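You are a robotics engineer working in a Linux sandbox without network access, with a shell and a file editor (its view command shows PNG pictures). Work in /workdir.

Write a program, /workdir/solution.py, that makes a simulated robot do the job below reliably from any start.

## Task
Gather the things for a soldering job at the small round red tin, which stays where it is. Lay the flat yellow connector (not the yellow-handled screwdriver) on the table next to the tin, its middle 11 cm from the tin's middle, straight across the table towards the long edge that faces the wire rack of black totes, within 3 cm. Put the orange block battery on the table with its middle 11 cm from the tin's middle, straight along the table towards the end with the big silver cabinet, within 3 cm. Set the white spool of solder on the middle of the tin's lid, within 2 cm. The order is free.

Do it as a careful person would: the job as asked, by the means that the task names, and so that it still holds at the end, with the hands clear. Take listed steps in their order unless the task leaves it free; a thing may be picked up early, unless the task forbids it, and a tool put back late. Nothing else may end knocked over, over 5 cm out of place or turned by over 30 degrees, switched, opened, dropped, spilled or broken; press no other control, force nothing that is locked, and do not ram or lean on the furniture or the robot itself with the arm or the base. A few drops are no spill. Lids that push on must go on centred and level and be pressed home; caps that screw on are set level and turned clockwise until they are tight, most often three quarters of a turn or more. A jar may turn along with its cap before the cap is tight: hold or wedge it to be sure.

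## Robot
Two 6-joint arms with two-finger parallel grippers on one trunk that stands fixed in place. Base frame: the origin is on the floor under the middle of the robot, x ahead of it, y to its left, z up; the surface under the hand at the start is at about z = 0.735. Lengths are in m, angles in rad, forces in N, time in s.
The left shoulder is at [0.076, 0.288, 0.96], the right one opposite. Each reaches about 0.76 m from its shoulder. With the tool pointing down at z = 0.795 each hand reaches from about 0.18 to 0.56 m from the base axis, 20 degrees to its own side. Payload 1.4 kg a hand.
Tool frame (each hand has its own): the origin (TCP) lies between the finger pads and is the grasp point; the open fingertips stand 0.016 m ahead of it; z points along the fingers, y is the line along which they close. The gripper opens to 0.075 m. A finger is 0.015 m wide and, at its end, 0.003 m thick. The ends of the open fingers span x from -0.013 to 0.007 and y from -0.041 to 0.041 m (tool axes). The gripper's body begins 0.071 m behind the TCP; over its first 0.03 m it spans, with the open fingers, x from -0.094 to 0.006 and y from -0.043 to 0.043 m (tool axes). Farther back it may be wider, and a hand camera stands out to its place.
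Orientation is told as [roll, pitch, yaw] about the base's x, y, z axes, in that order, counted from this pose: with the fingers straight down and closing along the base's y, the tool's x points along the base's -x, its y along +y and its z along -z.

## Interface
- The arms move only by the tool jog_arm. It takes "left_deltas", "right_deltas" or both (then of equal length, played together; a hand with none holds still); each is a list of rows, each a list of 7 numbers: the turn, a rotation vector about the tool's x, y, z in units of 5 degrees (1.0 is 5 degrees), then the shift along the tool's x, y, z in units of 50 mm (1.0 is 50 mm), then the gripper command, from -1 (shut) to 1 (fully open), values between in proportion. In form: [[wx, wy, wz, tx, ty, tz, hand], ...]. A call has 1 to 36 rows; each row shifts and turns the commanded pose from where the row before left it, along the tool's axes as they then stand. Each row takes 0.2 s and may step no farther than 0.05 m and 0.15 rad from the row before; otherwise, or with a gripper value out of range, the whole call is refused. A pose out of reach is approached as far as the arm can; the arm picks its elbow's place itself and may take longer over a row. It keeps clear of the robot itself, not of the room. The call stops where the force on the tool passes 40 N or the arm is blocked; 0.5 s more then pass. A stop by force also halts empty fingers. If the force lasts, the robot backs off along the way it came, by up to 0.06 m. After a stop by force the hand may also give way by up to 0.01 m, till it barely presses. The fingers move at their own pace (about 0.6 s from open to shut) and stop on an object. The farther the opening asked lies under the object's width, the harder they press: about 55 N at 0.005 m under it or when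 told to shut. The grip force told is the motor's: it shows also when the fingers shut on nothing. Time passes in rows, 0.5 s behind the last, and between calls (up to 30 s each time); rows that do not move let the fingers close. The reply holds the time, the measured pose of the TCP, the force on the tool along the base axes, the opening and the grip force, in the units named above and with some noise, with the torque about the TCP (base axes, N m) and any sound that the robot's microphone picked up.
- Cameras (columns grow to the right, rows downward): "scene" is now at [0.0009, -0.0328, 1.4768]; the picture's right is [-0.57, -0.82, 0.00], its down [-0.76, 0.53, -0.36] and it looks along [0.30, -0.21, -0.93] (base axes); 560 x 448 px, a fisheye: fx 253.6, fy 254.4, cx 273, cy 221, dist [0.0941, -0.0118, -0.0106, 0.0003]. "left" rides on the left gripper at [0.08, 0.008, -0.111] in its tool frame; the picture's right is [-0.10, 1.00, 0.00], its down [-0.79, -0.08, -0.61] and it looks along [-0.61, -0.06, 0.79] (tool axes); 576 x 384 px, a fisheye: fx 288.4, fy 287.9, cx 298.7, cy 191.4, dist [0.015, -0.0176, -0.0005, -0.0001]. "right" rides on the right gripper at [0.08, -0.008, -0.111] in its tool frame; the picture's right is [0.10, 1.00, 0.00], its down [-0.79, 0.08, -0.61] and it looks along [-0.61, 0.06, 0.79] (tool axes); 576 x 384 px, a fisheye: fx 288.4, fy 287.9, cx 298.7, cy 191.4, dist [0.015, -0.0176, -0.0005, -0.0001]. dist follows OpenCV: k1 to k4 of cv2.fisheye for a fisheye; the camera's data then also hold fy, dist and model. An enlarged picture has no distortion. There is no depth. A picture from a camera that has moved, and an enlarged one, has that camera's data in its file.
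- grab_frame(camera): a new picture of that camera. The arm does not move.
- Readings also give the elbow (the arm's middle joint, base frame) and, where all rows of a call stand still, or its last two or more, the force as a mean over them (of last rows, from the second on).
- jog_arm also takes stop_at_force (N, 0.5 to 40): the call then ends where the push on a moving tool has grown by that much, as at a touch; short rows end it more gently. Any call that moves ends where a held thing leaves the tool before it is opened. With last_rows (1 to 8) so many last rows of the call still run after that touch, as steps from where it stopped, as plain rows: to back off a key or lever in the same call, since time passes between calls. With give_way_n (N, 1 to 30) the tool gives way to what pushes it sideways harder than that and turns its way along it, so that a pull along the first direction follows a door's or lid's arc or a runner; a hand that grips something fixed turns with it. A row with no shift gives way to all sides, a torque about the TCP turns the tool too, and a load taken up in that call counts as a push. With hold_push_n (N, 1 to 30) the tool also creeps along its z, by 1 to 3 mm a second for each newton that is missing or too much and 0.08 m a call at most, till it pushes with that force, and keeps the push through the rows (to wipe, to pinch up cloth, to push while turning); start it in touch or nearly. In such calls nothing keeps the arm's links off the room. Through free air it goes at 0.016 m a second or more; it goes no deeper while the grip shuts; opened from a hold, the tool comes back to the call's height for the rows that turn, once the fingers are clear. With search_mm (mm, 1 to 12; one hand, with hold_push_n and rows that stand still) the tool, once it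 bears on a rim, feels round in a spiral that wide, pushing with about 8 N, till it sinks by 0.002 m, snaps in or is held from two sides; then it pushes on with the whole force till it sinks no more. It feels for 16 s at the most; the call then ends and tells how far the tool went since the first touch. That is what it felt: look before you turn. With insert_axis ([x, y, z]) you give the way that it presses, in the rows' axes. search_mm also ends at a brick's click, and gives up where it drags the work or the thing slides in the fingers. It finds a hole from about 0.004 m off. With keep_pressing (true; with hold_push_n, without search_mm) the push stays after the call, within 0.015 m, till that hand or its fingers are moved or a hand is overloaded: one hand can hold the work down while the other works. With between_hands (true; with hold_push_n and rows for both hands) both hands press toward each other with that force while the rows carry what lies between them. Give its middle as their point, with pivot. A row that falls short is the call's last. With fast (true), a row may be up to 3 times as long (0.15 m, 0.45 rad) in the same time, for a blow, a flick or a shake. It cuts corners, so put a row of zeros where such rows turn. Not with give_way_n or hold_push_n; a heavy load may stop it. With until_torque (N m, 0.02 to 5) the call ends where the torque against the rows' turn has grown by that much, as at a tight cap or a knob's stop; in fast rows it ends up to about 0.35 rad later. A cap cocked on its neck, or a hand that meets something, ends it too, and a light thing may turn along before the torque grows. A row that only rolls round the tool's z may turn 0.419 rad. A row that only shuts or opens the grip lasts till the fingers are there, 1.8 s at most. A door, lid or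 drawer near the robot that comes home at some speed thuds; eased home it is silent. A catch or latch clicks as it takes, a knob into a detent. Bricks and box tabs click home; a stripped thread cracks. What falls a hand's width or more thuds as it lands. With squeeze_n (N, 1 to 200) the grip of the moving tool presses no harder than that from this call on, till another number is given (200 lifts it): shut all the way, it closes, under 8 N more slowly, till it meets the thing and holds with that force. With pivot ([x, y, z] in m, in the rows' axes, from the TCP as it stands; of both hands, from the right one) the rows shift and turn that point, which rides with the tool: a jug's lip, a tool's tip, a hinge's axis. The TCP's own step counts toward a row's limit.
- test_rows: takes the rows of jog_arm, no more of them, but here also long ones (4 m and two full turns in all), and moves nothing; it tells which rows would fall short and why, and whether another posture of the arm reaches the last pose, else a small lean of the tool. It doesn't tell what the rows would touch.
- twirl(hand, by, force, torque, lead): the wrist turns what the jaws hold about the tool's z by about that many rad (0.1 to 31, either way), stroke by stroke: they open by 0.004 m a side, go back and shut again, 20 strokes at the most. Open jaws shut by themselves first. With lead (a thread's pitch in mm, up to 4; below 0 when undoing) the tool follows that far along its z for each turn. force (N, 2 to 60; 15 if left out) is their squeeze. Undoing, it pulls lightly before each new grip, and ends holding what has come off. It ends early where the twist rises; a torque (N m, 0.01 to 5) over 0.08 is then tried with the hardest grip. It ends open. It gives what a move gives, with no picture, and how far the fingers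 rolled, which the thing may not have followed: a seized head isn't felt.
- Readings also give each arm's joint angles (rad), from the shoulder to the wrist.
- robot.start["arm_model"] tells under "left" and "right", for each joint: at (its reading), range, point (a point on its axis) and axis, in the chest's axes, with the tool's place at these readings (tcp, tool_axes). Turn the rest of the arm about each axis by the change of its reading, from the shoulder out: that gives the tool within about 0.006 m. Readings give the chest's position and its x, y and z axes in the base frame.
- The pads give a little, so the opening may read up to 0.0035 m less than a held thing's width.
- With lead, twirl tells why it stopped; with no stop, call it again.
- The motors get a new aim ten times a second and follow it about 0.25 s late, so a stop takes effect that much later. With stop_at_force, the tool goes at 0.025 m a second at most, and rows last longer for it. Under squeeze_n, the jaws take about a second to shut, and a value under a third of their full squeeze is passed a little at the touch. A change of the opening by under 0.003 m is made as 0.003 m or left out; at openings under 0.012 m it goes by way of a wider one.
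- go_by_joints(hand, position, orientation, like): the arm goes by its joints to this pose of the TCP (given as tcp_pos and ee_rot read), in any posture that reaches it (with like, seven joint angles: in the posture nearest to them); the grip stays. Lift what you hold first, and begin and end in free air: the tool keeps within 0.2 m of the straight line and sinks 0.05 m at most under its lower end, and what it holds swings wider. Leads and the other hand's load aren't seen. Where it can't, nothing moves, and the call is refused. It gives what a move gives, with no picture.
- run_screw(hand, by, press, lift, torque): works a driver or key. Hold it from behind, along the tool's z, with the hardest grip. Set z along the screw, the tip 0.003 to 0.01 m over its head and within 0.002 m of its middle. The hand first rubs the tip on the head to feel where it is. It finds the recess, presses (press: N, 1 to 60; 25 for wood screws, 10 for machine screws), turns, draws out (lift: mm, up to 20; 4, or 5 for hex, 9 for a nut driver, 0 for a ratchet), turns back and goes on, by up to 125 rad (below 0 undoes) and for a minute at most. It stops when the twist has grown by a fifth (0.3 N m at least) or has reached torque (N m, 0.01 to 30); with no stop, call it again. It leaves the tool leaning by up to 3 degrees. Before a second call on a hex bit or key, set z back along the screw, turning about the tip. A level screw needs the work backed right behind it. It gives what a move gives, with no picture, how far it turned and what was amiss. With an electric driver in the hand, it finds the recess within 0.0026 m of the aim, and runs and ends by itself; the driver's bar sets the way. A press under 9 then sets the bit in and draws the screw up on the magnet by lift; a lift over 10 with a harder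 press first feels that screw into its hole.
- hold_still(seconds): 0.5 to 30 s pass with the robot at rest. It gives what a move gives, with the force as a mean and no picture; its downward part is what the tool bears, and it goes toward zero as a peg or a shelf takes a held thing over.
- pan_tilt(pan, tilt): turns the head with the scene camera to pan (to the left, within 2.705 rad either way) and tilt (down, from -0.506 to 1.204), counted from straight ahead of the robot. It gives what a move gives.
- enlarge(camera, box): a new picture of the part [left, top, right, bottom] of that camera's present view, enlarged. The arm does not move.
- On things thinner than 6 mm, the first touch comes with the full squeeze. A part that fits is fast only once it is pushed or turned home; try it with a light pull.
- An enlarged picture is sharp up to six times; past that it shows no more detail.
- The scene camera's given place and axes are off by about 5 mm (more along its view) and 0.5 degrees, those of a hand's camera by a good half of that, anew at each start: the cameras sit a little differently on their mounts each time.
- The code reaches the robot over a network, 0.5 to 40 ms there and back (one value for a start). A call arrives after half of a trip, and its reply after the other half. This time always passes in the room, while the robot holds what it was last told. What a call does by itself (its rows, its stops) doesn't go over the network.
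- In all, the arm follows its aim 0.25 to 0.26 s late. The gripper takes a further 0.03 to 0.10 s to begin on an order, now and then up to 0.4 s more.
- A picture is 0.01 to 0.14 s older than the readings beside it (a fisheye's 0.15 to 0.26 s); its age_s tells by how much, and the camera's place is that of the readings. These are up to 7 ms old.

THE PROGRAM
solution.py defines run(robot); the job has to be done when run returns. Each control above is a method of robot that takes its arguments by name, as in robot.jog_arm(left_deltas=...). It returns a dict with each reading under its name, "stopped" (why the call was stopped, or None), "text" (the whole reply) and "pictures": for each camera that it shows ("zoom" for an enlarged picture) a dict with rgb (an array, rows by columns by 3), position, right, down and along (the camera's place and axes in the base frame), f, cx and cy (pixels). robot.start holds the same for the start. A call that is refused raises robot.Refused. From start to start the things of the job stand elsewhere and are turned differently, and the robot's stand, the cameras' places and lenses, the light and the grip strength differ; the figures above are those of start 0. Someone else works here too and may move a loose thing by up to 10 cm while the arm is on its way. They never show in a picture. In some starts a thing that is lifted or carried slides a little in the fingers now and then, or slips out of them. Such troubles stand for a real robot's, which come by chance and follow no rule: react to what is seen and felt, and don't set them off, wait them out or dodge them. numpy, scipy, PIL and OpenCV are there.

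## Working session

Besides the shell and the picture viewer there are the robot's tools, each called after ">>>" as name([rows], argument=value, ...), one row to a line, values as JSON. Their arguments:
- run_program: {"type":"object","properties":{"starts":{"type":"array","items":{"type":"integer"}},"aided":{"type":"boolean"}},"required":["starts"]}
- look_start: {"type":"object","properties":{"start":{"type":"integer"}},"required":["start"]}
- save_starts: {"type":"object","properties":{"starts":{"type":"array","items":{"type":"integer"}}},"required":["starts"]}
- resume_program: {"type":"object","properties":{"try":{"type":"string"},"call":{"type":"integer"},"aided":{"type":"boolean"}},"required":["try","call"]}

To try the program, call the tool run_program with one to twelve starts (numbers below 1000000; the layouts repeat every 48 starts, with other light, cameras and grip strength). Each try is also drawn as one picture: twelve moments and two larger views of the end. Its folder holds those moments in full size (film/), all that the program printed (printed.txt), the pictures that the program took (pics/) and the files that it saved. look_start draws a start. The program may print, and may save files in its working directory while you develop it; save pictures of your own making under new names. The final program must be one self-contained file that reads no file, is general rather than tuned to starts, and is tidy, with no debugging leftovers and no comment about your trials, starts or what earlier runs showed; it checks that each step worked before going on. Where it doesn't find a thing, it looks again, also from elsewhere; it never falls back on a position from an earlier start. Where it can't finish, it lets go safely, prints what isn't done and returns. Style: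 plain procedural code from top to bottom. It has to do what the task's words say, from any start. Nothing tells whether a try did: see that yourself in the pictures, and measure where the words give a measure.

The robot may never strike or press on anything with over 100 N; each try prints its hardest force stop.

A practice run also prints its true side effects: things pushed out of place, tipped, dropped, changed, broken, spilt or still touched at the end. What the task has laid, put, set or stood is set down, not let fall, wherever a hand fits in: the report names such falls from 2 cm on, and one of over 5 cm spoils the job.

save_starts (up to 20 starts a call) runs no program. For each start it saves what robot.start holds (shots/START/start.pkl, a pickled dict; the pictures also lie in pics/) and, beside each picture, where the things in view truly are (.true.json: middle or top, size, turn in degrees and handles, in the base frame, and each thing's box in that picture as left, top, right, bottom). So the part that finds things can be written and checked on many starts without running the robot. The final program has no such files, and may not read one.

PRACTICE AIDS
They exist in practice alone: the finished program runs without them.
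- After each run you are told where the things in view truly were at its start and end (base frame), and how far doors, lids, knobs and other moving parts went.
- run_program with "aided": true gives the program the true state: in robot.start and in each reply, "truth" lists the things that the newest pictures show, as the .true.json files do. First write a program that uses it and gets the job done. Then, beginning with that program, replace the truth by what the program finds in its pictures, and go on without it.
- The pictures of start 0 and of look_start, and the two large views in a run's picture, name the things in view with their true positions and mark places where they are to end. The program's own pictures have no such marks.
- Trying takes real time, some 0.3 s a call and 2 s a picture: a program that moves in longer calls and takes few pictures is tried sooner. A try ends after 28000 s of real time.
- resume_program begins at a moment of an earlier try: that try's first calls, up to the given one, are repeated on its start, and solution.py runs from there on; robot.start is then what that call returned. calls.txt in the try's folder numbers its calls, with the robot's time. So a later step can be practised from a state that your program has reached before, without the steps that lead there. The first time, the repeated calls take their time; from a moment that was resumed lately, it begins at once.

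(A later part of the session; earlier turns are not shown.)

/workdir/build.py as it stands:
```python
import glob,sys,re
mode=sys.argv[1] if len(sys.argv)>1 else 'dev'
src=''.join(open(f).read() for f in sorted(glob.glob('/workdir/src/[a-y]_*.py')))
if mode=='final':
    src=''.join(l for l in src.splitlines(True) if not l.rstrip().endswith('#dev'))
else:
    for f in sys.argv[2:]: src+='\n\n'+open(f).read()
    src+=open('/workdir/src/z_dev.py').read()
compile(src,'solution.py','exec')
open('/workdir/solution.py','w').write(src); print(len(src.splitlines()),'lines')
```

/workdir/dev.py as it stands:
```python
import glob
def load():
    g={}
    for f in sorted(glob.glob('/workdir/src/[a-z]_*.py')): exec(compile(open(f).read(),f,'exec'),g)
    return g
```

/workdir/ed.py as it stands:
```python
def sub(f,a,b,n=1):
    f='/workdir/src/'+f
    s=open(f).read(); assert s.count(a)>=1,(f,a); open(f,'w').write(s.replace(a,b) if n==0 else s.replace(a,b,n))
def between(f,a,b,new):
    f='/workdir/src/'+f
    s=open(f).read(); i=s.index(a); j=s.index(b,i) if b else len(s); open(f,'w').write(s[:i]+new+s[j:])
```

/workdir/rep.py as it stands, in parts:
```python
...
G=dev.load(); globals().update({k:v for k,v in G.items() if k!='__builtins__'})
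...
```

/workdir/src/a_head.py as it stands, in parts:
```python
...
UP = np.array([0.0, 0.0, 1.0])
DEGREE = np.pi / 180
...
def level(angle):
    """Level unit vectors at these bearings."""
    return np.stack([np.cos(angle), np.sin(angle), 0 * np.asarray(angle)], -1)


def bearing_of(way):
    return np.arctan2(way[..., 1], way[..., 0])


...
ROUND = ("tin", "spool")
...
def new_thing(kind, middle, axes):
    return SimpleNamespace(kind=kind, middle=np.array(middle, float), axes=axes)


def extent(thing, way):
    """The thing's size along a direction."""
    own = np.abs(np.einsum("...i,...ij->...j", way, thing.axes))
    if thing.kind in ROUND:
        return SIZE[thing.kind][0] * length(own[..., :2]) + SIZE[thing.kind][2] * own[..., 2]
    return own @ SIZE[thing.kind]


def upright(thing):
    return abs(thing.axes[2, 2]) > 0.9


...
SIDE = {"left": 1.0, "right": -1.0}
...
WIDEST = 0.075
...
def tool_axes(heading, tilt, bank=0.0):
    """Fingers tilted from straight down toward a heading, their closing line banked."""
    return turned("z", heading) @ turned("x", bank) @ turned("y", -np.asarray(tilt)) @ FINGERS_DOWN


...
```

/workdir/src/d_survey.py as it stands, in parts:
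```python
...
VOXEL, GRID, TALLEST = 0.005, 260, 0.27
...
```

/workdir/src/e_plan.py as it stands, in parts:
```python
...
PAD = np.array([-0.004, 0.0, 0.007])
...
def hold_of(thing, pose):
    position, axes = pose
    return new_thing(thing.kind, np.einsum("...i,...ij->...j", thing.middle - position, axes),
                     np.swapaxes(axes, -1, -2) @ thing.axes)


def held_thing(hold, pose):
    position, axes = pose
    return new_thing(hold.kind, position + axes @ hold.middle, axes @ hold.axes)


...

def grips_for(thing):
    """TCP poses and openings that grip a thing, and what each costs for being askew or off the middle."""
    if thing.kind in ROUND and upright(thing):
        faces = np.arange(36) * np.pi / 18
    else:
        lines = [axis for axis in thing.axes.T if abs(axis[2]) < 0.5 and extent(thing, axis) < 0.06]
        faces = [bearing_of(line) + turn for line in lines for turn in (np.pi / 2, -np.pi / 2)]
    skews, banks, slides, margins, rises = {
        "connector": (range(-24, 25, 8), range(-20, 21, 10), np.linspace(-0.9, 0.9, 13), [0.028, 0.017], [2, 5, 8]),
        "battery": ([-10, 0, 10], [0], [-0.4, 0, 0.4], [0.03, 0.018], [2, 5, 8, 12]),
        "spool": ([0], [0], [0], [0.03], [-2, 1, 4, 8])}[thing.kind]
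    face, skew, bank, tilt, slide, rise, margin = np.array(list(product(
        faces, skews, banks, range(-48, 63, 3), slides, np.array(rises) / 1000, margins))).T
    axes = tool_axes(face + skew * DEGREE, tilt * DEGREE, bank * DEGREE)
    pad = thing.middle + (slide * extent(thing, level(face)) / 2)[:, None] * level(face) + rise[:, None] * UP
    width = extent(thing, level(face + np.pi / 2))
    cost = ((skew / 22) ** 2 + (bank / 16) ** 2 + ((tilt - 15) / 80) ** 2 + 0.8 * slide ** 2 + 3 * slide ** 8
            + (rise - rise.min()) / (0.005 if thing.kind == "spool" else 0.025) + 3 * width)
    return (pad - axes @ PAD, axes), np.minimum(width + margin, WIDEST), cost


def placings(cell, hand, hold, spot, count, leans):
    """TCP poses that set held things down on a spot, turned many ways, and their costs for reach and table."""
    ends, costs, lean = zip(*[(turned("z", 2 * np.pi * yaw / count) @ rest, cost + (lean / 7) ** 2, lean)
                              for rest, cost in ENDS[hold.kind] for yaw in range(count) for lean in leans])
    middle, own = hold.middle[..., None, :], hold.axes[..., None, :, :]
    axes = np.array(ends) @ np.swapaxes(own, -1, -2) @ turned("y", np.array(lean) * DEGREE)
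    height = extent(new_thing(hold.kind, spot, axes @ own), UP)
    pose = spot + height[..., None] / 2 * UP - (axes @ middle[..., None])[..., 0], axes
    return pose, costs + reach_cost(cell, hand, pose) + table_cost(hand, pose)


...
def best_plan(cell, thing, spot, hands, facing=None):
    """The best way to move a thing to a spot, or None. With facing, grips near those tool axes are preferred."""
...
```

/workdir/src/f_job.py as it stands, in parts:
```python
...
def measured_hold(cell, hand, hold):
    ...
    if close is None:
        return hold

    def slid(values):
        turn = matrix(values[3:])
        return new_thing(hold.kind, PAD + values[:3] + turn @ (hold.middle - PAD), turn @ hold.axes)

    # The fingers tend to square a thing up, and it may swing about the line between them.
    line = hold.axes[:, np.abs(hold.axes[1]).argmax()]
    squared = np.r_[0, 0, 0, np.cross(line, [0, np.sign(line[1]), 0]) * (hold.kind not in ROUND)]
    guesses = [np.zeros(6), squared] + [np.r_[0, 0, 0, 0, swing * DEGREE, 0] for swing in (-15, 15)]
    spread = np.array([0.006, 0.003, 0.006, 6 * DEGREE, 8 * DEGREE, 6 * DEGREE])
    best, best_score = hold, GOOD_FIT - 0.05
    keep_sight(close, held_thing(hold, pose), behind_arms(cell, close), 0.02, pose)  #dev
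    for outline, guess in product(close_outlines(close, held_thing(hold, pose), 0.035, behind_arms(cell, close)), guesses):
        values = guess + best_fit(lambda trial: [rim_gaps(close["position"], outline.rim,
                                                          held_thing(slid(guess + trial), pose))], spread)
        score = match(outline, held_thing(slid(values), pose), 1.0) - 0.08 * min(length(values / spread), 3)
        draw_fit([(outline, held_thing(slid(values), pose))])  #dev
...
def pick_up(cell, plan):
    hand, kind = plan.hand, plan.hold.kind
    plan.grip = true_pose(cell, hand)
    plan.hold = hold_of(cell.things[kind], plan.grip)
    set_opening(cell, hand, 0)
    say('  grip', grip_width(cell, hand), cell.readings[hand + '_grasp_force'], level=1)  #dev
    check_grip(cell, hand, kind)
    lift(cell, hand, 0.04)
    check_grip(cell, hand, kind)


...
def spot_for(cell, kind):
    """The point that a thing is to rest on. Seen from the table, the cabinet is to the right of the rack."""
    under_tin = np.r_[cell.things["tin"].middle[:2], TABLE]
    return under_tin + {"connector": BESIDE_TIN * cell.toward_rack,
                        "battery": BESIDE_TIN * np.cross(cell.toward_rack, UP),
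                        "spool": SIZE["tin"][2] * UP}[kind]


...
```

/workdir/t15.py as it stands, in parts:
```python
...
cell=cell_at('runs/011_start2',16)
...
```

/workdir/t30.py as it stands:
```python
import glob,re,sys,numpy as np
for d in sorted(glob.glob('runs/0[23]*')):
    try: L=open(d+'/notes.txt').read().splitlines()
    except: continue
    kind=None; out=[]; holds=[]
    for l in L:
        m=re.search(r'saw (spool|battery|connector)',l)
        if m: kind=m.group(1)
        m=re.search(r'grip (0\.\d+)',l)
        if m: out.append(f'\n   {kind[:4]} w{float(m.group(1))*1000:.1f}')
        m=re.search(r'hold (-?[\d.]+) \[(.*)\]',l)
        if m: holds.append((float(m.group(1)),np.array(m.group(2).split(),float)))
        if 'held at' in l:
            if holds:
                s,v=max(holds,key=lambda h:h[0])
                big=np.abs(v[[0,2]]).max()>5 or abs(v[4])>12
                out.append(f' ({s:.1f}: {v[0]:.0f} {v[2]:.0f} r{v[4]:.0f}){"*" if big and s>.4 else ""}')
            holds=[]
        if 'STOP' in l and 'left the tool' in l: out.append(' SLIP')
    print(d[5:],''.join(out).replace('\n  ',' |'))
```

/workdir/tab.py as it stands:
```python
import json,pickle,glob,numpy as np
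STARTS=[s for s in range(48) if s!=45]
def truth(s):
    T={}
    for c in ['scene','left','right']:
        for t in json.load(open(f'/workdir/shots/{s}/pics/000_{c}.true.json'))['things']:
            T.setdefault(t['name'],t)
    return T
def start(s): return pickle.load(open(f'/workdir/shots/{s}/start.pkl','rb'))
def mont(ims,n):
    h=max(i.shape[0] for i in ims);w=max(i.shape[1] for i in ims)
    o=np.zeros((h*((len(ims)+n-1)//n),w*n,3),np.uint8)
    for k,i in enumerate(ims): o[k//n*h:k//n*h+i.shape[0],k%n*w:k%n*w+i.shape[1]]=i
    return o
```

>>> run_program(starts=[143,117,172,107], aided=true)

```text
start 143: the program ran to its end; ended at 296 s after 201 calls; force stops 0; side effects: none; picture: runs/037_start143/film.png
truly, at the start (base frame, m): thermocouple connector middle [0.765, 0.118, 0.746], turned -104.0 degrees; work table top [0.59, -0.1, 0.735], turned -90.0 degrees; block battery middle [0.504, 0.082, 0.759], turned 8.0 degrees; solder spool middle [0.213, -0.099, 0.75], turned 116.0 degrees; flux tin lid middle [0.41, 0.0, 0.788], turned -90.0 degrees; flux tin middle [0.41, 0.0, 0.763], turned -90.0 degrees; motor connector middle [0.525, -0.214, 0.745], turned -90.0 degrees; rubber grommet middle [0.379, 0.375, 0.738], turned -90.0 degrees; splice connector middle [0.325, 0.42, 0.74], turned -70.0 degrees; data plug middle [0.526, 0.335, 0.739], turned -90.0 degrees; power adapter middle [0.606, 0.152, 0.749], turned 60.0 degrees; usb cable middle [0.461, 0.425, 0.737]; blower rotor middle [0.225, 0.542, 1.144], turned to 0.0 degrees (shut 0.0, open 360.0); stepper motor middle [0.63, 0.045, 0.764], turned -80.0 degrees
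truly, at the end (base frame, m): thermocouple connector middle [0.781, 0.106, 0.746], turned -89.0 degrees; work table top [0.59, -0.1, 0.735], turned -90.0 degrees; block battery middle [0.422, -0.111, 0.759], turned 15.0 degrees; solder spool middle [0.409, -0.001, 0.81], turned 93.0 degrees; flux tin lid middle [0.41, 0.0, 0.788], turned -90.0 degrees
truly, parts that move: blower rotor turns from 0 (shut) to 360 (open) degrees: 0 at the start, 0 to 0 on the way, 0 at the end; carton lid turns from 0 (shut) to 150 (open) degrees: -0 at the start, -0 to -0 on the way, -0 at the end
Setback: the connector is not in the fingers.
Stopped: there is no safe way to move the connector.
Not done: connector.

start 117: the program ran to its end; ended at 320 s after 213 calls; force stops 0; side effects: none; picture: runs/037_start117/film.png
truly, at the start (base frame, m): work table top [0.59, -0.15, 0.735], turned -90.0 degrees; block battery middle [0.468, 0.024, 0.759], turned -160.0 degrees; solder spool middle [0.355, -0.245, 0.75], turned -107.0 degrees; flux tin lid middle [0.41, -0.05, 0.788], turned -90.0 degrees; flux tin middle [0.41, -0.05, 0.763], turned -90.0 degrees; motor connector middle [0.525, -0.264, 0.745], turned -90.0 degrees; rubber grommet middle [0.379, 0.325, 0.738], turned -90.0 degrees; splice connector middle [0.325, 0.37, 0.74], turned -70.0 degrees; power adapter middle [0.606, 0.102, 0.749], turned 60.0 degrees; data plug middle [0.526, 0.285, 0.739], turned -90.0 degrees; stepper motor middle [0.63, -0.005, 0.764], turned -80.0 degrees; screwdriver middle [0.639, -0.353, 0.747], turned -160.0 degrees; usb cable middle [0.461, 0.375, 0.737]
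truly, at the end (base frame, m): thermocouple connector middle [0.527, -0.055, 0.746], turned -139.0 degrees; work table top [0.59, -0.15, 0.735], turned -90.0 degrees; block battery middle [0.41, -0.159, 0.759], turned -162.0 degrees; solder spool middle [0.412, -0.049, 0.81], turned -102.0 degrees; flux tin lid middle [0.41, -0.05, 0.788], turned -90.0 degrees
truly, parts that move: blower rotor turns from 0 (shut) to 360 (open) degrees: 0 at the start, 0 to 0 on the way, 0 at the end; carton lid turns from 0 (shut) to 150 (open) degrees: -0 at the start, -0 to -0 on the way, -0 at the end; laptop lid turns from 0 (shut) to 135 (open) degrees: 107 at the start, 107 to 107 on the way, 107 at the end
The connector, the battery and the spool are in place.

start 172: the program ran to its end; ended at 380 s after 251 calls; force stops 0; side effects: none; picture: runs/037_start172/film.png
truly, at the start (base frame, m): thermocouple connector middle [0.712, -0.041, 0.746], turned -104.0 degrees; work table top [0.59, -0.2, 0.735], turned -90.0 degrees; block battery middle [0.494, 0.051, 0.759], turned 32.0 degrees; solder spool middle [0.274, -0.194, 0.75], turned 74.0 degrees; flux tin lid middle [0.41, -0.1, 0.788], turned -90.0 degrees; laptop lid middle [0.406, 0.47, 0.87], turned to 107.7 degrees (shut 0.0, open 135.0); blower rotor middle [0.225, 0.442, 1.144], turned to 0.0 degrees (shut 0.0, open 360.0); blower stand middle [0.187, 0.489, 0.948], turned -90.0 degrees; splice connector middle [0.325, 0.32, 0.74], turned -70.0 degrees; flux tin middle [0.41, -0.1, 0.763], turned -90.0 degrees; inline regulator middle [0.097, 0.567, 0.863], turned -90.0 degrees; rubber grommet middle [0.379, 0.275, 0.738], turned -90.0 degrees; usb cable middle [0.461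, 0.325, 0.737]; usb plug middle [0.416, 0.594, 0.738], turned 80.0 degrees; motor connector middle [0.525, -0.314, 0.745], turned -90.0 degrees; regulator lead middle [0.097, 0.567, 0.75]
truly, at the end (base frame, m): thermocouple connector middle [0.522, -0.096, 0.746], turned -18.0 degrees; work table top [0.59, -0.2, 0.735], turned -90.0 degrees; block battery middle [0.414, -0.212, 0.759], turned 31.0 degrees; solder spool middle [0.412, -0.1, 0.81], turned 73.0 degrees; flux tin lid middle [0.41, -0.1, 0.788], turned -90.0 degrees; blower rotor middle [0.225, 0.442, 1.144], turned to 0.0 degrees (shut 0.0, open 360.0)
truly, parts that move: laptop lid turns from 0 (shut) to 135 (open) degrees: 107.7 at the start, 107.7 to 107.7 on the way, 107.7 at the end; blower rotor turns from 0 (shut) to 360 (open) degrees: 0 at the start, 0 to 0 on the way, 0 at the end; carton lid turns from 0 (shut) to 150 (open) degrees: -0 at the start, -0 to -0 on the way, -0 at the end
Setback: stopped in row 4 (right hand): the held thing left the tool; the commanded pose is now the measured one.
The connector, the battery and the spool are in place.

start 107: the program ran to its end; ended at 321 s after 209 calls; force stops 0; side effects: none; picture: runs/037_start107/film.png
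truly, at the start (base frame, m): thermocouple connector middle [0.465, 0.654, 0.746], turned -59.0 degrees; work table top [0.523, 0.382, 0.735], turned -45.0 degrees; block battery middle [0.224, 0.422, 0.759], turned 68.0 degrees; solder spool middle [0.25, 0.1, 0.75], turned -80.0 degrees; flux tin lid middle [0.325, 0.325, 0.788], turned -45.0 degrees; data plug middle [0.17, 0.644, 0.739], turned -45.0 degrees; rubber grommet middle [0.038, 0.568, 0.738], turned -45.0 degrees; usb cable middle [0.061, 0.661, 0.737]; power adapter middle [0.356, 0.571, 0.749], turned 105.0 degrees; flux tin middle [0.325, 0.325, 0.763], turned -45.0 degrees; splice connector middle [-0.032, 0.562, 0.74], turned -25.0 degrees; laptop lid middle [-0.077, 0.724, 0.871], turned to 107.0 degrees (shut 0.0, open 135.0); usb plug middle [0.351, 0.649, 0.738], turned -35.0 degrees; stepper motor middle [0.449, 0.513, 0.764], turned -35.0 degrees; blower rotor middle [-0.189, 0.578, 1.144], turned to 0.0 degrees (shut 0.0, open 360.0); motor connector middle [0.558, 0.255, 0.745], turned -45.0 degrees
truly, at the end (base frame, m): thermocouple connector middle [0.405, 0.412, 0.746], turned -58.0 degrees; work table top [0.523, 0.382, 0.735], turned -45.0 degrees; block battery middle [0.399, 0.26, 0.759], turned 71.0 degrees; solder spool middle [0.328, 0.326, 0.81], turned -82.0 degrees; flux tin lid middle [0.325, 0.325, 0.788], turned -45.0 degrees
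truly, parts that move: laptop lid turns from 0 (shut) to 135 (open) degrees: 107 at the start, 107 to 107 on the way, 107 at the end; blower rotor turns from 0 (shut) to 360 (open) degrees: 0 at the start, 0 to 0 on the way, 0 at the end; carton lid turns from 0 (shut) to 150 (open) degrees: -0 at the start, -0 to -0 on the way, -0 at the end
The connector, the battery and the spool are in place.
```

```bash
cd /workdir && for s in 143 117; do echo == $s;  a=$(grep -n "plan connector" runs/037_start$s/notes.txt | sed -n 2p | cut -d: -f1); sed -n "${a},\$p" runs/037_start$s/notes.txt | grep -v "  hold " | head -26 | sed 's/spoo.*//' | cut -c1-170; done; python t30.py | tail -4; grep -h "plan spool" runs/037*/notes.txt | cut -c1-150
```

```text
== 143
[102] plan connector left cost 9.9 (place 0.9) [735.  133.1 754.9] head -38 tilt 54 bank 10 pad [-33.3   0.    8. ] open 54 gaps [15.7 31.2  6.9] spare 7 -> [503.7  29.8 
[105]   saw connector (0.99, 'colour', array([ 8.7,  1.7,  5.5,  1.4, -3. ,  0.7, -1.4,  2. ,  1.9]))
[105]   error [8.7 1.7 5.5] [ 1.4 -3.   0.7]
[105] plan connector left cost 10.6 (place 0.9) [738.7 132.7 754.9] head -36 tilt 54 bank 10 pad [-27.8   0.    8. ] open 54 gaps [11.7 36.1  6.9] spare 5 -> [507.3  25.6
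[106]    ease [-42.3  22.9  76.4] [ 6.6  6.  -0.7] lead [-0.1  0.4 -5.8] [-7.3  1.5  0. ] 
[107]    ease [1.4 3.  3.8] [ 0.7 -0.1 -0.3] lead [-2.3 -2.4 -8.8] [-2.   1.3  1.7] 
[108]    ease [-0.4 -0.3 -2.9] [-0.3  0.1  0.1] lead [-2.  -2.1 -5.8] [-0.1 -0.3  0.9] 
[110]   saw connector (1.0, 'colour', array([-3.2,  0.8,  0.1, -0.1, -0.6,  0. ,  0.9,  0.1, -0.4]))
[110]   error [5.5 2.5 5.6] [ 1.3 -3.6  0.7]
[110]    ease [-25.1  11.3  23.4] [2.3 4.2 0.6] lead [-1.9 -2.1 -5.7] [-0.9 -0.2  0.8] 
[111]    ease [-0.5  0.9 -1.3] [0.  0.1 0.3] lead [-1.7 -3.  -3.7] [-5.2  1.   0.6] 
[111]    ease [-13.6   9.7  14.5] [1.9 3.5 0.3] lead [-1.7 -3.  -3.7] [-5.2  1.   0.6] 
[112]    ease [-2.4  0.6 -3.7] [ 0.3  1.1 -0. ] lead [ 0.4 -3.6 -0.1] [ 4.6 -1.   0.7] 
[113]    ease [ 0.8 -0.9 -0.2] [-0.2 -0.7 -0.1] lead [-0.9 -2.6  0.1] [-9.1  2.7  2.1] 
[115]   saw connector (0.83, 'colour', array([ 0.6, -4.3,  2.3,  0.4, -0.1,  0.4, -0.1,  0.9, -3.5]))
[115]   saw connector (0.83, 'colour', array([ 0.6, -4.3,  2.3,  0.4, -0.1,  0.4, -0.1,  0.9, -3.5]))
[115]   error [ 6.1 -1.7  7.9] [ 1.7 -3.8  1.1]
[115]    ease [ 2.6 -8.4  2.2] [ 0.2 -0.8  3.7] lead [-1.  -2.5  0. ] [-8.8  2.   2.2] 
[116]    ease [ 0.8 -3.6 -1.3] [-0.4 -0.   0.2] lead [-1.8  1.1  1.3] [ 8.2 -1.4 -1.2] 
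[117]    ease [-1.  -2.4  7.8] [-0.4 -0.5 -0.2] lead [-1.2  3.5 -6.4] [-7.8  1.3  1.4] 
[118]    ease [ 2.7  0.3 -1.6] [-0.4 -0.6 -0.4] lead [-4.3  2.7 -3.1] [ 9.  -1.8 -1.3] 
[119]   grip 0.0 45.3
[119] SETBACK the connector is not in the fingers
[126] find scene 
[127] find scene tin [417.6  -2.9 764.5] yaw -3  err [ 7.6 -2.9] trueyaw -90.0 0.98
[128] find scene battery [ 429.6 -115.9  759. ] yaw 17  err [ 7.6 -4.9] trueyaw 15.0 0.98
== 117
[105] plan connector left cost 8.2 (place 0.8) [720.7  98.6 755.3] head -22 tilt 51 bank 0 pad [-33.3  -0.    8. ] open 54 gaps [ 7.9 40.9 16.1] spare 4 -> [496.3 -18.5 7
[108]   saw connector (1.0, 'colour', array([ 1.8,  1.9, -4.3,  1.2,  2.4,  0.6, -0.4, -0.4, -0.5]))
[108]   error [ 1.8  1.9 -4.3] [1.2 2.4 0.6]
[108] plan connector left cost 7.0 (place 0.5) [720.5  98.5 755.7] head -23 tilt 48 bank 0 pad [-33.3  -0.    8. ] open 54 gaps [11.  43.7 23.8] spare 4 -> [501.9 -13.9 7
[109]    ease [-54.4  19.8  65.8] [3.9 9.  1.2] lead [-1.7  1.8 -6.2] [-3.1  0.3 -0.4] 
[110]    ease [-0.8  1.7  1.2] [0.3 0.1 0. ] lead [-1.4  0.4 -6.2] [-9.1  2.2  0.5] 
[112]   saw connector (1.0, 'colour', array([-0.7,  1. , -2.8, -0.1, -0. ,  0.1,  0.2, -0. ,  0.1]))
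[112]   error [ 1.1  2.9 -7. ] [1.1 2.4 0.7]
[112]    ease [-20.6  10.7  27. ] [2.1 4.7 0. ] lead [-1.5  0.4 -6.3] [-8.7  2.5  0.1] 
[113]    ease [-2.3  1.4  2.3] [ 0.3  0.2 -0.2] lead [ 0.5 -0.9 -7.3] [-4.9  0.6  1.6] 
[113]    ease [-18.5   8.   20.2] [ 1.6  3.5 -0.1] lead [ 0.5 -0.9 -7.3] [-4.9  0.6  1.6] 
[114]    ease [ 1.3  0.7 -2.6] [-0.1 -0.3 -0. ] lead [-1.8 -1.3 -2.4] [ 8.6 -2.7 -0.8] 
[116]   saw connector (0.89, 'colour', array([-0.3,  1.1, -2.5, -0.2,  0. ,  0. ,  0.1, -0.2,  0.2]))
[116]   error [ 0.9  4.  -9.6] [0.9 2.5 0.7]
[116]    ease [ 1.1  2.2 -5.2] [-0.3 -0.2 -0.2] lead [-1.8 -1.3 -2.4] [ 9.5 -3.3 -0.1] 
[117]    ease [0.8 1.3 2.2] [ 0.   0.2 -0.1] lead [-2.6 -2.6 -4.6] [ 3.5 -0.6  0.2] 
[118]   grip 0.0247 53.7
[121]   held at [752.   85.1 771. ] yaw -17  err [-4.  -0.9] trueyaw -107.0 dz 1.0 tilt 2 truetilt 1 0.74
[121]   placing 0.35 [494.8 -14.  758.8] head -55 tilt 48 bank -0
[124]   saw tin (1.0, 'colour', array([ 6. ,  1.4, -0.8,  0.7, -0.5,  0. ,  0. ,  0. ,  0. ]))
[124]   error [  6.8   5.4 -10.4] [1.6 2.  0.8]
[126]   held at [526.7 -45.6 823.3] yaw -51  err [-1.3  1.4] trueyaw -139.0 dz -0.7 tilt 2 truetilt 2 0.69
[126]   placing 0.11 [493.9 -12.8 759.5] head -54 tilt 48 bank -1
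[126]    ease [ 5.8  4.3 38.8] [ 1.7  0.8 -0.6] lead [ 1.1 -4.2  9.7] [ 3.3 -2.4 -1.1] 
[127]    ease [ 2.7 -2.8 13.8] [-0.5 -1.5 -0.7] lead [-1.2 -1.7 -4.1] [-0.4  0.1  1.5] 
[128]    ease [ 0.8 -1.7  7.7] [-0.5 -1.1 -0.5] lead [-0.5 -1.6 -4. ] [ 0.5 -0.5  0.4] 
037_start107  | conn w25.2 (0.8: 2 0 r0) (0.8: -0 1 r0) | batt w25.2 (1.0: -0 -1 r-0) (1.0: -0 -0 r0) | spoo w55.5 (0.8: -1 -0 r-0) (0.8: 0 -0 r0)
037_start117  | batt w16.1 (0.9: -0 0 r-0) (1.0: 0 -0 r-0) | conn w24.7 (0.7: -2 4 r0) (0.7: -0 2 r0) | spoo w55.9 (0.7: -0 -0 r-1) (0.2: 6 -6 r5)
037_start143  | batt w16.1 (0.9: 2 -0 r1) (0.9: 4 -0 r-4) | conn w0.0 | spoo w55.9 (0.9: 0 -0 r0) (1.0: -0 0 r0)
037_start172  | batt w16.3 (0.9: -0 0 r0) (1.0: 1 -1 r-1) | conn w25.3 SLIP | conn w25.3 (-0.1: 1 -2 r-9) (0.8: 8 3 r4)* | spoo w56.0 (0.6: -0 -1 r0) (0.8: 0 -0 r-0)
[162] plan spool left cost 1.8 (place 0.6) [254.8 100.9 756.3] head -20 tilt -15 bank 0 pad [ 0.  0. -2.] open 75 gaps [31.  24.7 65.5] spare 160 -> [
[167] plan spool left cost 1.9 (place 0.6) [252.4  99.7 756.3] head -20 tilt -15 bank 0 pad [ 0.  0. -2.] open 75 gaps [28.7 24.2 65.5] spare 178 -> [
[167] plan spool right cost 1.7 (place 0.6) [ 352.5 -244.7  755.5] head 10 tilt 0 bank 0 pad [ 0.  0. -2.] open 75 gaps [48.4 20.4 78.5] spare 193 -> 
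[171] plan spool right cost 1.8 (place 0.6) [ 353.3 -246.7  755.3] head 10 tilt 3 bank 0 pad [ 0.  0. -2.] open 75 gaps [52.2 23.8 77.8] spare 195 -> 
[141] plan spool right cost 2.6 (place 1.0) [ 217.6 -104.7  756.6] head -30 tilt -30 bank 0 pad [ 0.  0. -2.] open 75 gaps [26.5 66.6 36. ] spare 219 
[146] plan spool right cost 2.8 (place 1.0) [ 220.6 -101.4  756.6] head -30 tilt -30 bank 0 pad [ 0.  0. -2.] open 75 gaps [29.5 65.3 36. ] spare 217 
[203] plan spool right cost 1.9 (place 0.6) [ 276.7 -195.7  756. ] head -20 tilt -9 bank 0 pad [ 0.  0. -2.] open 75 gaps [31.6 22.7 76.5] spare 232 -
[207] plan spool right cost 2.0 (place 0.7) [ 277.5 -193.3  755.9] head -20 tilt -6 bank 0 pad [ 0.  0. -2.] open 75 gaps [25.6 24.5 79.3] spare 238 -
```

View /workdir/runs/037_start143/fits.jpg

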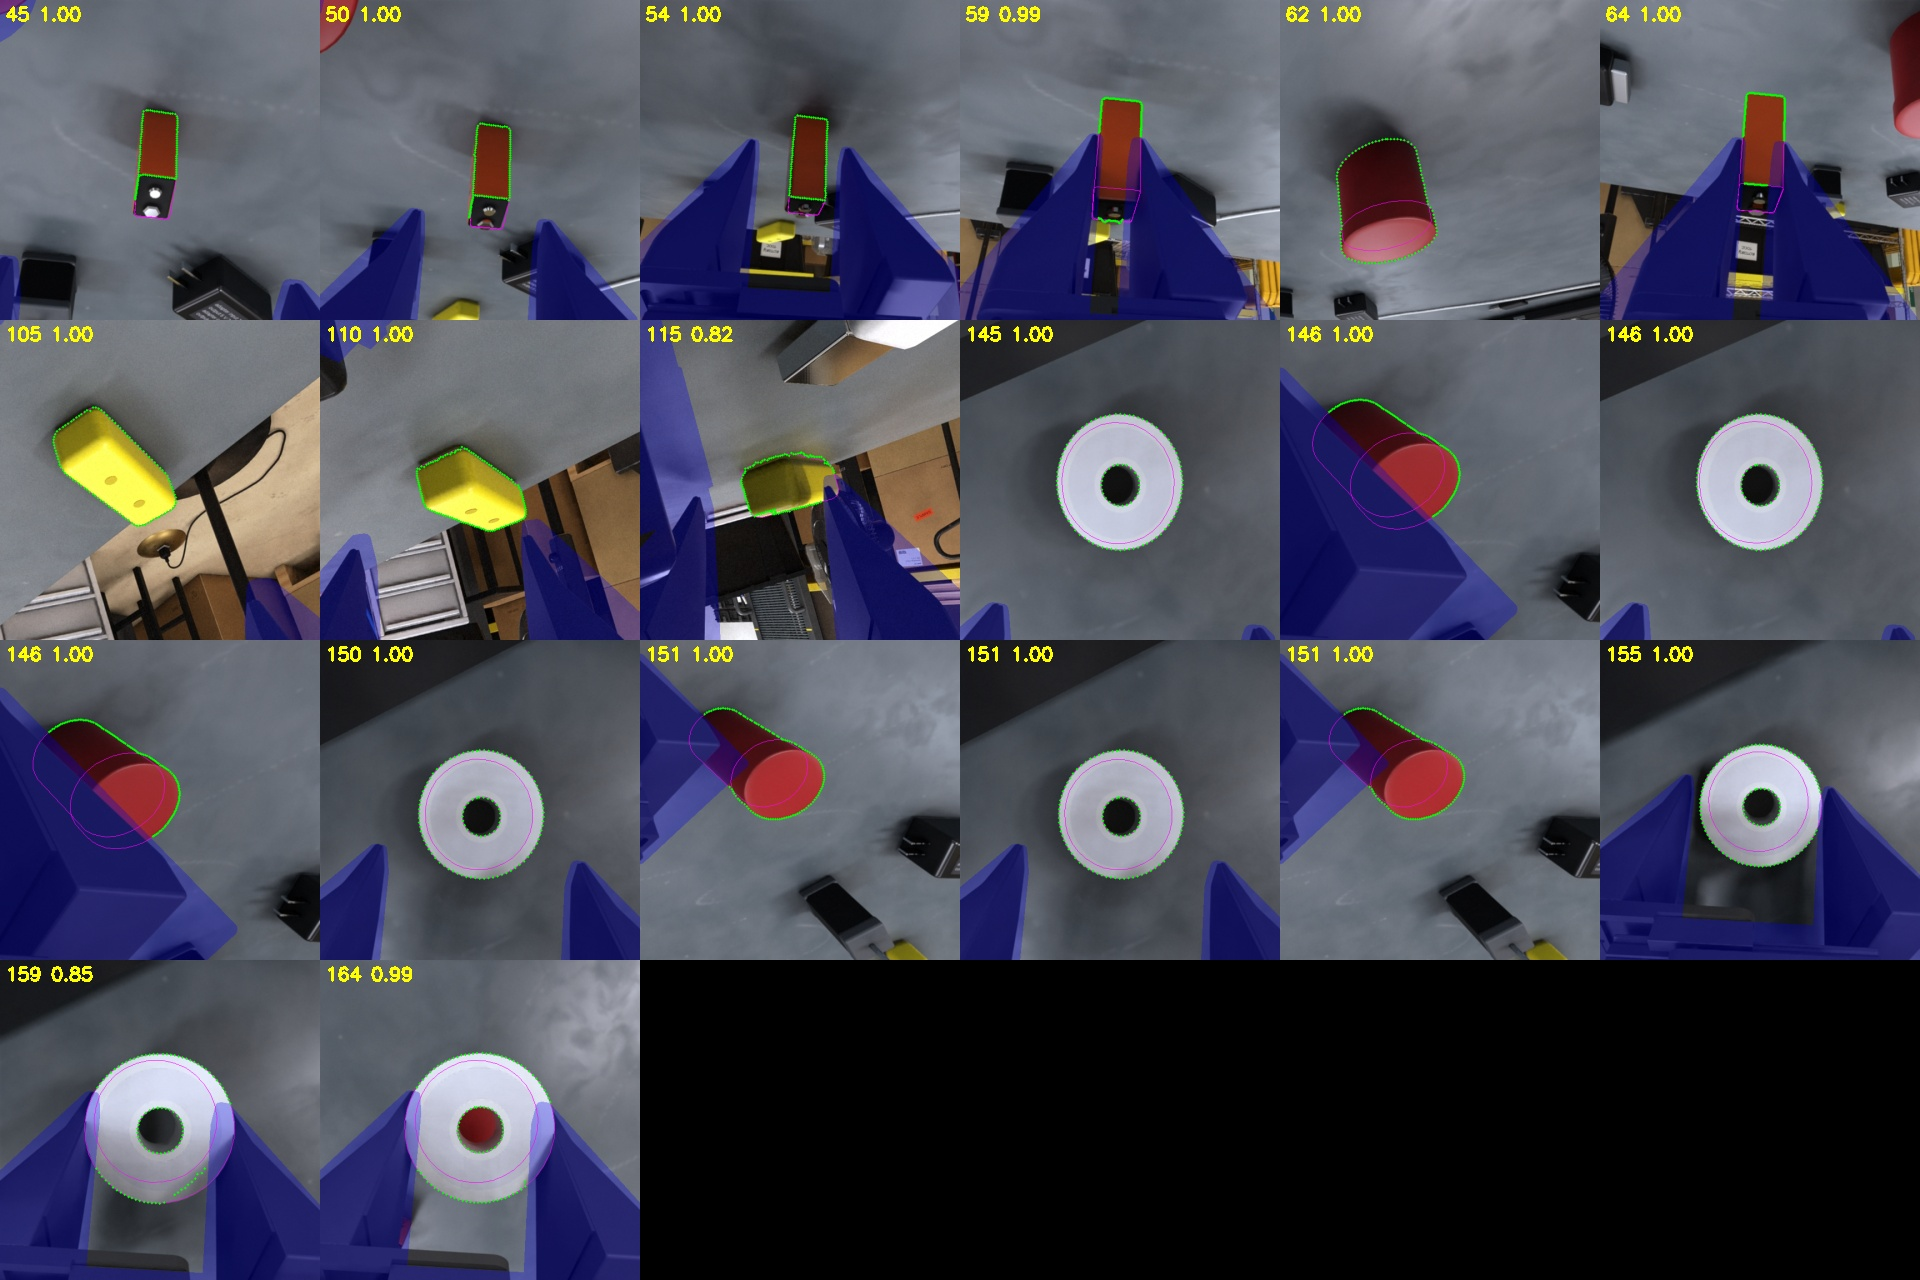

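```bash
cd /workdir && awk -F'[][]' '$2>=110 && $2<=119' runs/037_start143/notes.txt | grep ease | sed 's/lead.*conn/conn/' | cut -c1-120; python - <<'E'
import pickle,numpy as np
L=pickle.load(open('runs/037_start143/log.pkl','rb'))
for j in range(116,122):
    n,k,r=L[j]
    print(j,n,r.get('left_grip_width'),[(t['centre'],t['yaw'],t.get('size')) for t in r.get('truth',[]) if 'thermo' in t['name']])
E
grep -h "held at.*err" runs/02[07]*/notes.txt runs/037*/notes.txt | awk '{print}' | grep -v "yaw -\?0 " | head -0; python - <<'E'
import json,glob
f=sorted(glob.glob('/workdir/shots/47/pics/*scene*.true.json'))[0]
for t in json.load(open(f)) if isinstance(json.load(open(f)),list) else json.load(open(f))['things']:
    if 'thermo' in t['name'] or 'adapter' in t['name'] or 'spool' in t['name']: print(t)
E
```

```text
[110]    ease [-25.1  11.3  23.4] [2.3 4.2 0.6] conn [765. 118. 746.] -104.0
[111]    ease [-0.5  0.9 -1.3] [0.  0.1 0.3] conn [765. 118. 746.] -104.0
[111]    ease [-13.6   9.7  14.5] [1.9 3.5 0.3] conn [765. 118. 746.] -104.0
[112]    ease [-2.4  0.6 -3.7] [ 0.3  1.1 -0. ] conn [765. 118. 746.] -104.0
[113]    ease [ 0.8 -0.9 -0.2] [-0.2 -0.7 -0.1] conn [765. 118. 746.] -104.0
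[115]    ease [ 2.6 -8.4  2.2] [ 0.2 -0.8  3.7] conn [765. 118. 746.] -104.0
[116]    ease [ 0.8 -3.6 -1.3] [-0.4 -0.   0.2] conn [765. 118. 746.] -104.0
[117]    ease [-1.  -2.4  7.8] [-0.4 -0.5 -0.2] conn [765. 118. 746.] -104.0
[118]    ease [ 2.7  0.3 -1.6] [-0.4 -0.6 -0.4] conn [765. 118. 746.] -104.0
116 jog_arm 0.054 [([0.765, 0.118, 0.746], -104.0, [0.026, 0.083, 0.022])]
117 jog_arm 0.054 [([0.765, 0.118, 0.746], -104.0, [0.026, 0.083, 0.022])]
118 jog_arm 0.0 [([0.781, 0.106, 0.746], -89.0, [0.026, 0.083, 0.022])]
119 jog_arm 0.0 [([0.781, 0.106, 0.746], -89.0, [0.026, 0.083, 0.022])]
120 jog_arm 0.0746 [([0.781, 0.106, 0.746], -89.0, [0.026, 0.083, 0.022])]
121 jog_arm 0.0746 [([0.781, 0.106, 0.746], -89.0, [0.026, 0.083, 0.022])]
{'name': 'thermocouple connector', 'centre': [0.765, 0.118, 0.746], 'size': [0.026, 0.083, 0.022], 'yaw': -104.0, 'tilt': 0, 'foot_top_z': [0.735, 0.757], 'box': [275, 177, 288, 193]}
{'name': 'solder spool', 'centre': [0.213, -0.099, 0.75], 'size': [0.058, 0.058, 0.031], 'yaw': 116.0, 'tilt': 0, 'foot_top_z': [0.735, 0.766], 'box': [313, 317, 335, 339]}
{'name': 'power adapter', 'centre': [0.606, 0.152, 0.749], 'size': [0.078, 0.042, 0.028], 'yaw': 60.0, 'tilt': 0, 'foot_top_z': [0.735, 0.763], 'box': [257, 202, 275, 220]}
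```

```bash
cd /workdir && python - <<'E'
from ed import *
between('e_plan.py','def grips_for(thing):','def placings(','''def grips_for(thing):
    """TCP poses and openings that grip a thing, and what each costs for being askew or off the middle.

    A skewed hand points at the thing's middle, so that the fingers turn it into line as they shut.
    """
    if thing.kind in ROUND and upright(thing):
        faces = np.arange(36) * np.pi / 18
    else:
        lines = [axis for axis in thing.axes.T if abs(axis[2]) < 0.5 and extent(thing, axis) < 0.06]
        faces = [bearing_of(line) + turn for line in lines for turn in (np.pi / 2, -np.pi / 2)]
    skews, banks, slides, margins, rises = {
        "connector": (range(-24, 25, 6), range(-20, 21, 10), np.linspace(-0.9, 0.9, 13), [28, 17], [2, 5, 8]),
        "battery": ([-10, 0, 10], [0], [-0.4, 0, 0.4], [28, 18], [2, 5, 8, 12]),
        "spool": ([0], [0], [0], [28], [-2, 1, 4, 8])}[thing.kind]
    face, skew, bank, tilt, slide, rise, margin = np.array(list(product(
        faces, skews, banks, range(-48, 63, 3), slides, rises, margins))).T
    heading, width = face + skew * DEGREE, extent(thing, level(face + np.pi / 2))
    axes = tool_axes(heading, tilt * DEGREE, bank * DEGREE)
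    cosine, sine = np.cos(skew * DEGREE), np.abs(np.sin(skew * DEGREE))
    along = slide * (cosine * extent(thing, level(face)) / 2 - sine * width / 3)
    pad = thing.middle + along[:, None] * level(heading) + rise[:, None] / 1000 * UP
    cost = ((skew / 22) ** 2 + (bank / 16) ** 2 + ((tilt - 15) / 80) ** 2 + 0.8 * slide ** 2 + 3 * slide ** 8
            + (rise - min(rises)) / (5 if thing.kind == "spool" else 25) + 3 * width)
    return (pad - axes @ PAD, axes), np.minimum(width + margin / 1000 + 2 * sine * np.abs(along), WIDEST), cost


''')
sub('e_plan.py','''def held_thing(hold, pose):''','''def closing_line(hold):
    """The line across a held thing along which the fingers press."""
    if hold.kind in ROUND:
        return np.eye(3)[1]
    line = hold.axes[:, np.abs(hold.axes[1]).argmax()]
    return line * np.sign(line[1])


def pinched(hold):
    """The hold once the fingers have pushed the thing to the middle between them."""
    line = closing_line(hold)
    return new_thing(hold.kind, hold.middle - [0, (hold.middle - PAD) @ line / line[1], 0], hold.axes)


def held_thing(hold, pose):''')
sub('f_job.py','''    line = hold.axes[:, np.abs(hold.axes[1]).argmax()]
    squared = np.r_[0, 0, 0, np.cross(line, [0, np.sign(line[1]), 0]) * (hold.kind not in ROUND)]
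''','''    squared = np.r_[0, 0, 0, np.cross(closing_line(hold), [0, 1, 0])]
''')
sub('f_job.py','plan.hold = hold_of(cell.things[kind], plan.grip)','plan.hold = pinched(hold_of(cell.things[kind], plan.grip))')
E
cat ed.py t23.py; python build.py dev
```

```text
def sub(f,a,b,n=1):
    f='/workdir/src/'+f
    s=open(f).read(); assert s.count(a)>=1,(f,a); open(f,'w').write(s.replace(a,b) if n==0 else s.replace(a,b,n))
def between(f,a,b,new):
    f='/workdir/src/'+f
    s=open(f).read(); i=s.index(a); j=s.index(b,i) if b else len(s); open(f,'w').write(s[:i]+new+s[j:])
from rep import *
import tab,sys,pickle
G['show']=G['show_heights']=lambda *a:None
for run in sys.argv[1:]:
    v,keep=pickle.load(open(f'runs/{run}/pair.pkl','rb')); cell=SimpleNamespace(**v); top,other,feet=keep['top'],keep['other'],keep['feet']
    heights=G['clutter_heights'](cell,feet,top,other)
    solid = (np.arange(0, TALLEST + 0.05, VOXEL) < heights[..., None] + VOXEL / 2) & (heights[..., None] > 0)
    cell.clutter = SimpleNamespace(corner=feet[0, 0], tops=(feet + heights[..., None] * UP)[heights > 0], distance=ndimage.distance_transform_edt(~solid, VOXEL).astype(np.float32))
    for err in ([0,0,0],[-.005,0,0.007],[-.008,0,-.008],[.008,0,0]):
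        cell.error={h:(np.array(err,float),np.eye(3)) for h in SIDE}
        t=time.time(); best_plan(cell,cell.things['connector'],spot_for(cell,'connector'),SIDE); print(run[-2:],err,G['NOTES'][-1][19:150],'%.0fs'%(time.time()-t))
1703 lines
```

```bash
cd /workdir && cat rep.py | head -30; cat > t32.py <<'E'
from rep import *
import sys,pickle,os
G['show']=G['show_heights']=lambda *a:None
def load(run):
    if os.path.exists(f'runs/{run}/cell.pkl'):
        return SimpleNamespace(**pickle.load(open(f'runs/{run}/cell.pkl','rb')))
    v,keep=pickle.load(open(f'runs/{run}/pair.pkl','rb')); cell=SimpleNamespace(**v); top,other,feet=keep['top'],keep['other'],keep['feet']
    heights=G['clutter_heights'](cell,feet,top,other)
    solid = (np.arange(0, TALLEST + 0.05, VOXEL) < heights[..., None] + VOXEL / 2) & (heights[..., None] > 0)
    cell.clutter = SimpleNamespace(corner=feet[0, 0], tops=(feet + heights[..., None] * UP)[heights > 0], distance=ndimage.distance_transform_edt(~solid, VOXEL).astype(np.float32))
    pickle.dump(vars(cell),open(f'runs/{run}/cell.pkl','wb'))
    return cell
if __name__=='__main__':
  for run in sys.argv[1:]:
    cell=load(run)
    for err in ([0,0,0],[-.008,0,-.008],[.008,0,0]):
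        cell.error={h:(np.array(err,float),np.eye(3)) for h in SIDE}
        t=time.time(); best_plan(cell,cell.things['connector'],spot_for(cell,'connector'),SIDE); print(run[-3:],err,G['NOTES'][-1][19:160].split('->')[0],'%.0fs'%(time.time()-t))
E
python t32.py 035_start143 020_start69 020_start76 020_start54 020_start62
```

```text
import dev,os,sys,time,glob; from off import loadlog,mont
G=dev.load(); globals().update({k:v for k,v in G.items() if k!='__builtins__'})
class Replay:
    def __init__(s,run,i=1):
        s.L=loadlog(run); s.i=i; s.start=s.L[0][2]; s.Refused=KeyError
        for n,k,r in s.L[:i]:
            for t in r.get('truth',[]): G['TRUTH'][t['name']]=t
    def __getattr__(s,n):
        def g(**k):
            if n=='enlarge':
                j=s.i; C=[]
                while j<len(s.L) and s.L[j][0] in('enlarge','grab_frame'):
                    if s.L[j][0]==n: C.append(s.L[j])
                    j+=1
                m,kk,r=min(C,key=lambda c:np.abs(np.array(c[1]['box'])-k['box']).sum())
            else:
                while s.L[s.i][0]!=n: s.i+=1
                m,kk,r=s.L[s.i]; s.i+=1
            for t in r.get('truth',[]): G['TRUTH'][t['name']]=t
            return r
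        return g
def cell_at(run,i):
    """cell as it was after call i, with things from the truth unless given"""
    rb=Replay(run,i+1); cell=new_cell(rb); cell.readings=rb.L[i][2]['state']
    cell.command={h:read_pose(cell,h) for h in SIDE}
    return cell
143 [0, 0, 0] left cost 12.2 (place 2.7) [741.7 139.4 754.9] head -32 tilt 54 bank 10 pad [-27.8   9.    8. ] open 72 gaps [10.  38.1  6.9] spare 5  1s
143 [-0.008, 0, -0.008] None 1s
143 [0.008, 0, 0] left cost 10.7 (place 2.4) [741.7 139.3 755.3] head -32 tilt 51 bank 10 pad [-27.8   9.    8. ] open 72 gaps [ 9.2 41.2 15.2] spare 5  1s
t69 [0, 0, 0] left cost 11.2 (place 3.5) [736.  111.7 754.9] head -26 tilt 54 bank 10 pad [-30.3   6.4   8. ] open 67 gaps [18.3 30.3  6.9] spare 5  2s
t69 [-0.008, 0, -0.008] None 1s
t69 [0.008, 0, 0] left cost 9.6 (place 3.0) [736.  111.6 755.3] head -26 tilt 51 bank 10 pad [-30.3   6.4   8. ] open 67 gaps [18.3 34.  15.2] spare 4  2s
t76 [0, 0, 0] right cost 9.3 (place 0.9) [693.1 -39.9 755.7] head 10 tilt 48 bank 10 pad [-8.3 -3.7  8. ] open 61 gaps [ 6.4 17.8 20.1] spare 4  2s
t76 [-0.008, 0, -0.008] right cost 12.9 (place 0.9) [697.5 -39.  755.3] head 10 tilt 51 bank 10 pad [-4.1 -1.8  8. ] open 58 gaps [ 3.9 16.6 12.5] spare 2  2s
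t76 [0.008, 0, 0] right cost 7.3 (place 0.8) [702.  -37.5 755.7] head 4 tilt 48 bank 10 pad [0. 0. 8.] open 54 gaps [ 9.9 17.8 20.1] spare 2  2s
t54 [0, 0, 0] right cost 7.8 (place 0.9) [679.4 -41.2 756.1] head 5 tilt 45 bank 10 pad [-23.2  -7.5   8. ] open 69 gaps [ 7.5 14.3 27.7] spare 8  2s
t54 [-0.008, 0, -0.008] right cost 9.7 (place 0.9) [684.1 -40.7 755.7] head 5 tilt 48 bank 10 pad [-18.6  -6.    8. ] open 66 gaps [ 5.  13.7 20.1] spare 6  2s
t54 [0.008, 0, 0] right cost 6.0 (place 0.8) [698.7 -39.5 755.7] head 5 tilt 48 bank 10 pad [-4.6 -1.5  8. ] open 57 gaps [11.7 16.6 20.1] spare 6  2s
t62 [0, 0, 0] left cost 7.4 (place 0.8) [680.1  18.2 755.7] head -8 tilt 48 bank -10 pad [-10.7  -1.1   8. ] open 56 gaps [ 7.3  7.6 20.1] spare 8  2s
t62 [-0.008, 0, -0.008] left cost 9.0 (place 0.8) [674.8  19.  755.7] head -8 tilt 48 bank -10 pad [-16.1  -1.7   8. ] open 57 gaps [ 7.8  5.3 20.1] spare 6  2s
t62 [0.008, 0, 0] left cost 5.7 (place 0.7) [690.8  16.7 755.7] head -8 tilt 48 bank -10 pad [0. 0. 8.] open 54 gaps [11.2 13.9 20.1] spare 5  3s
```

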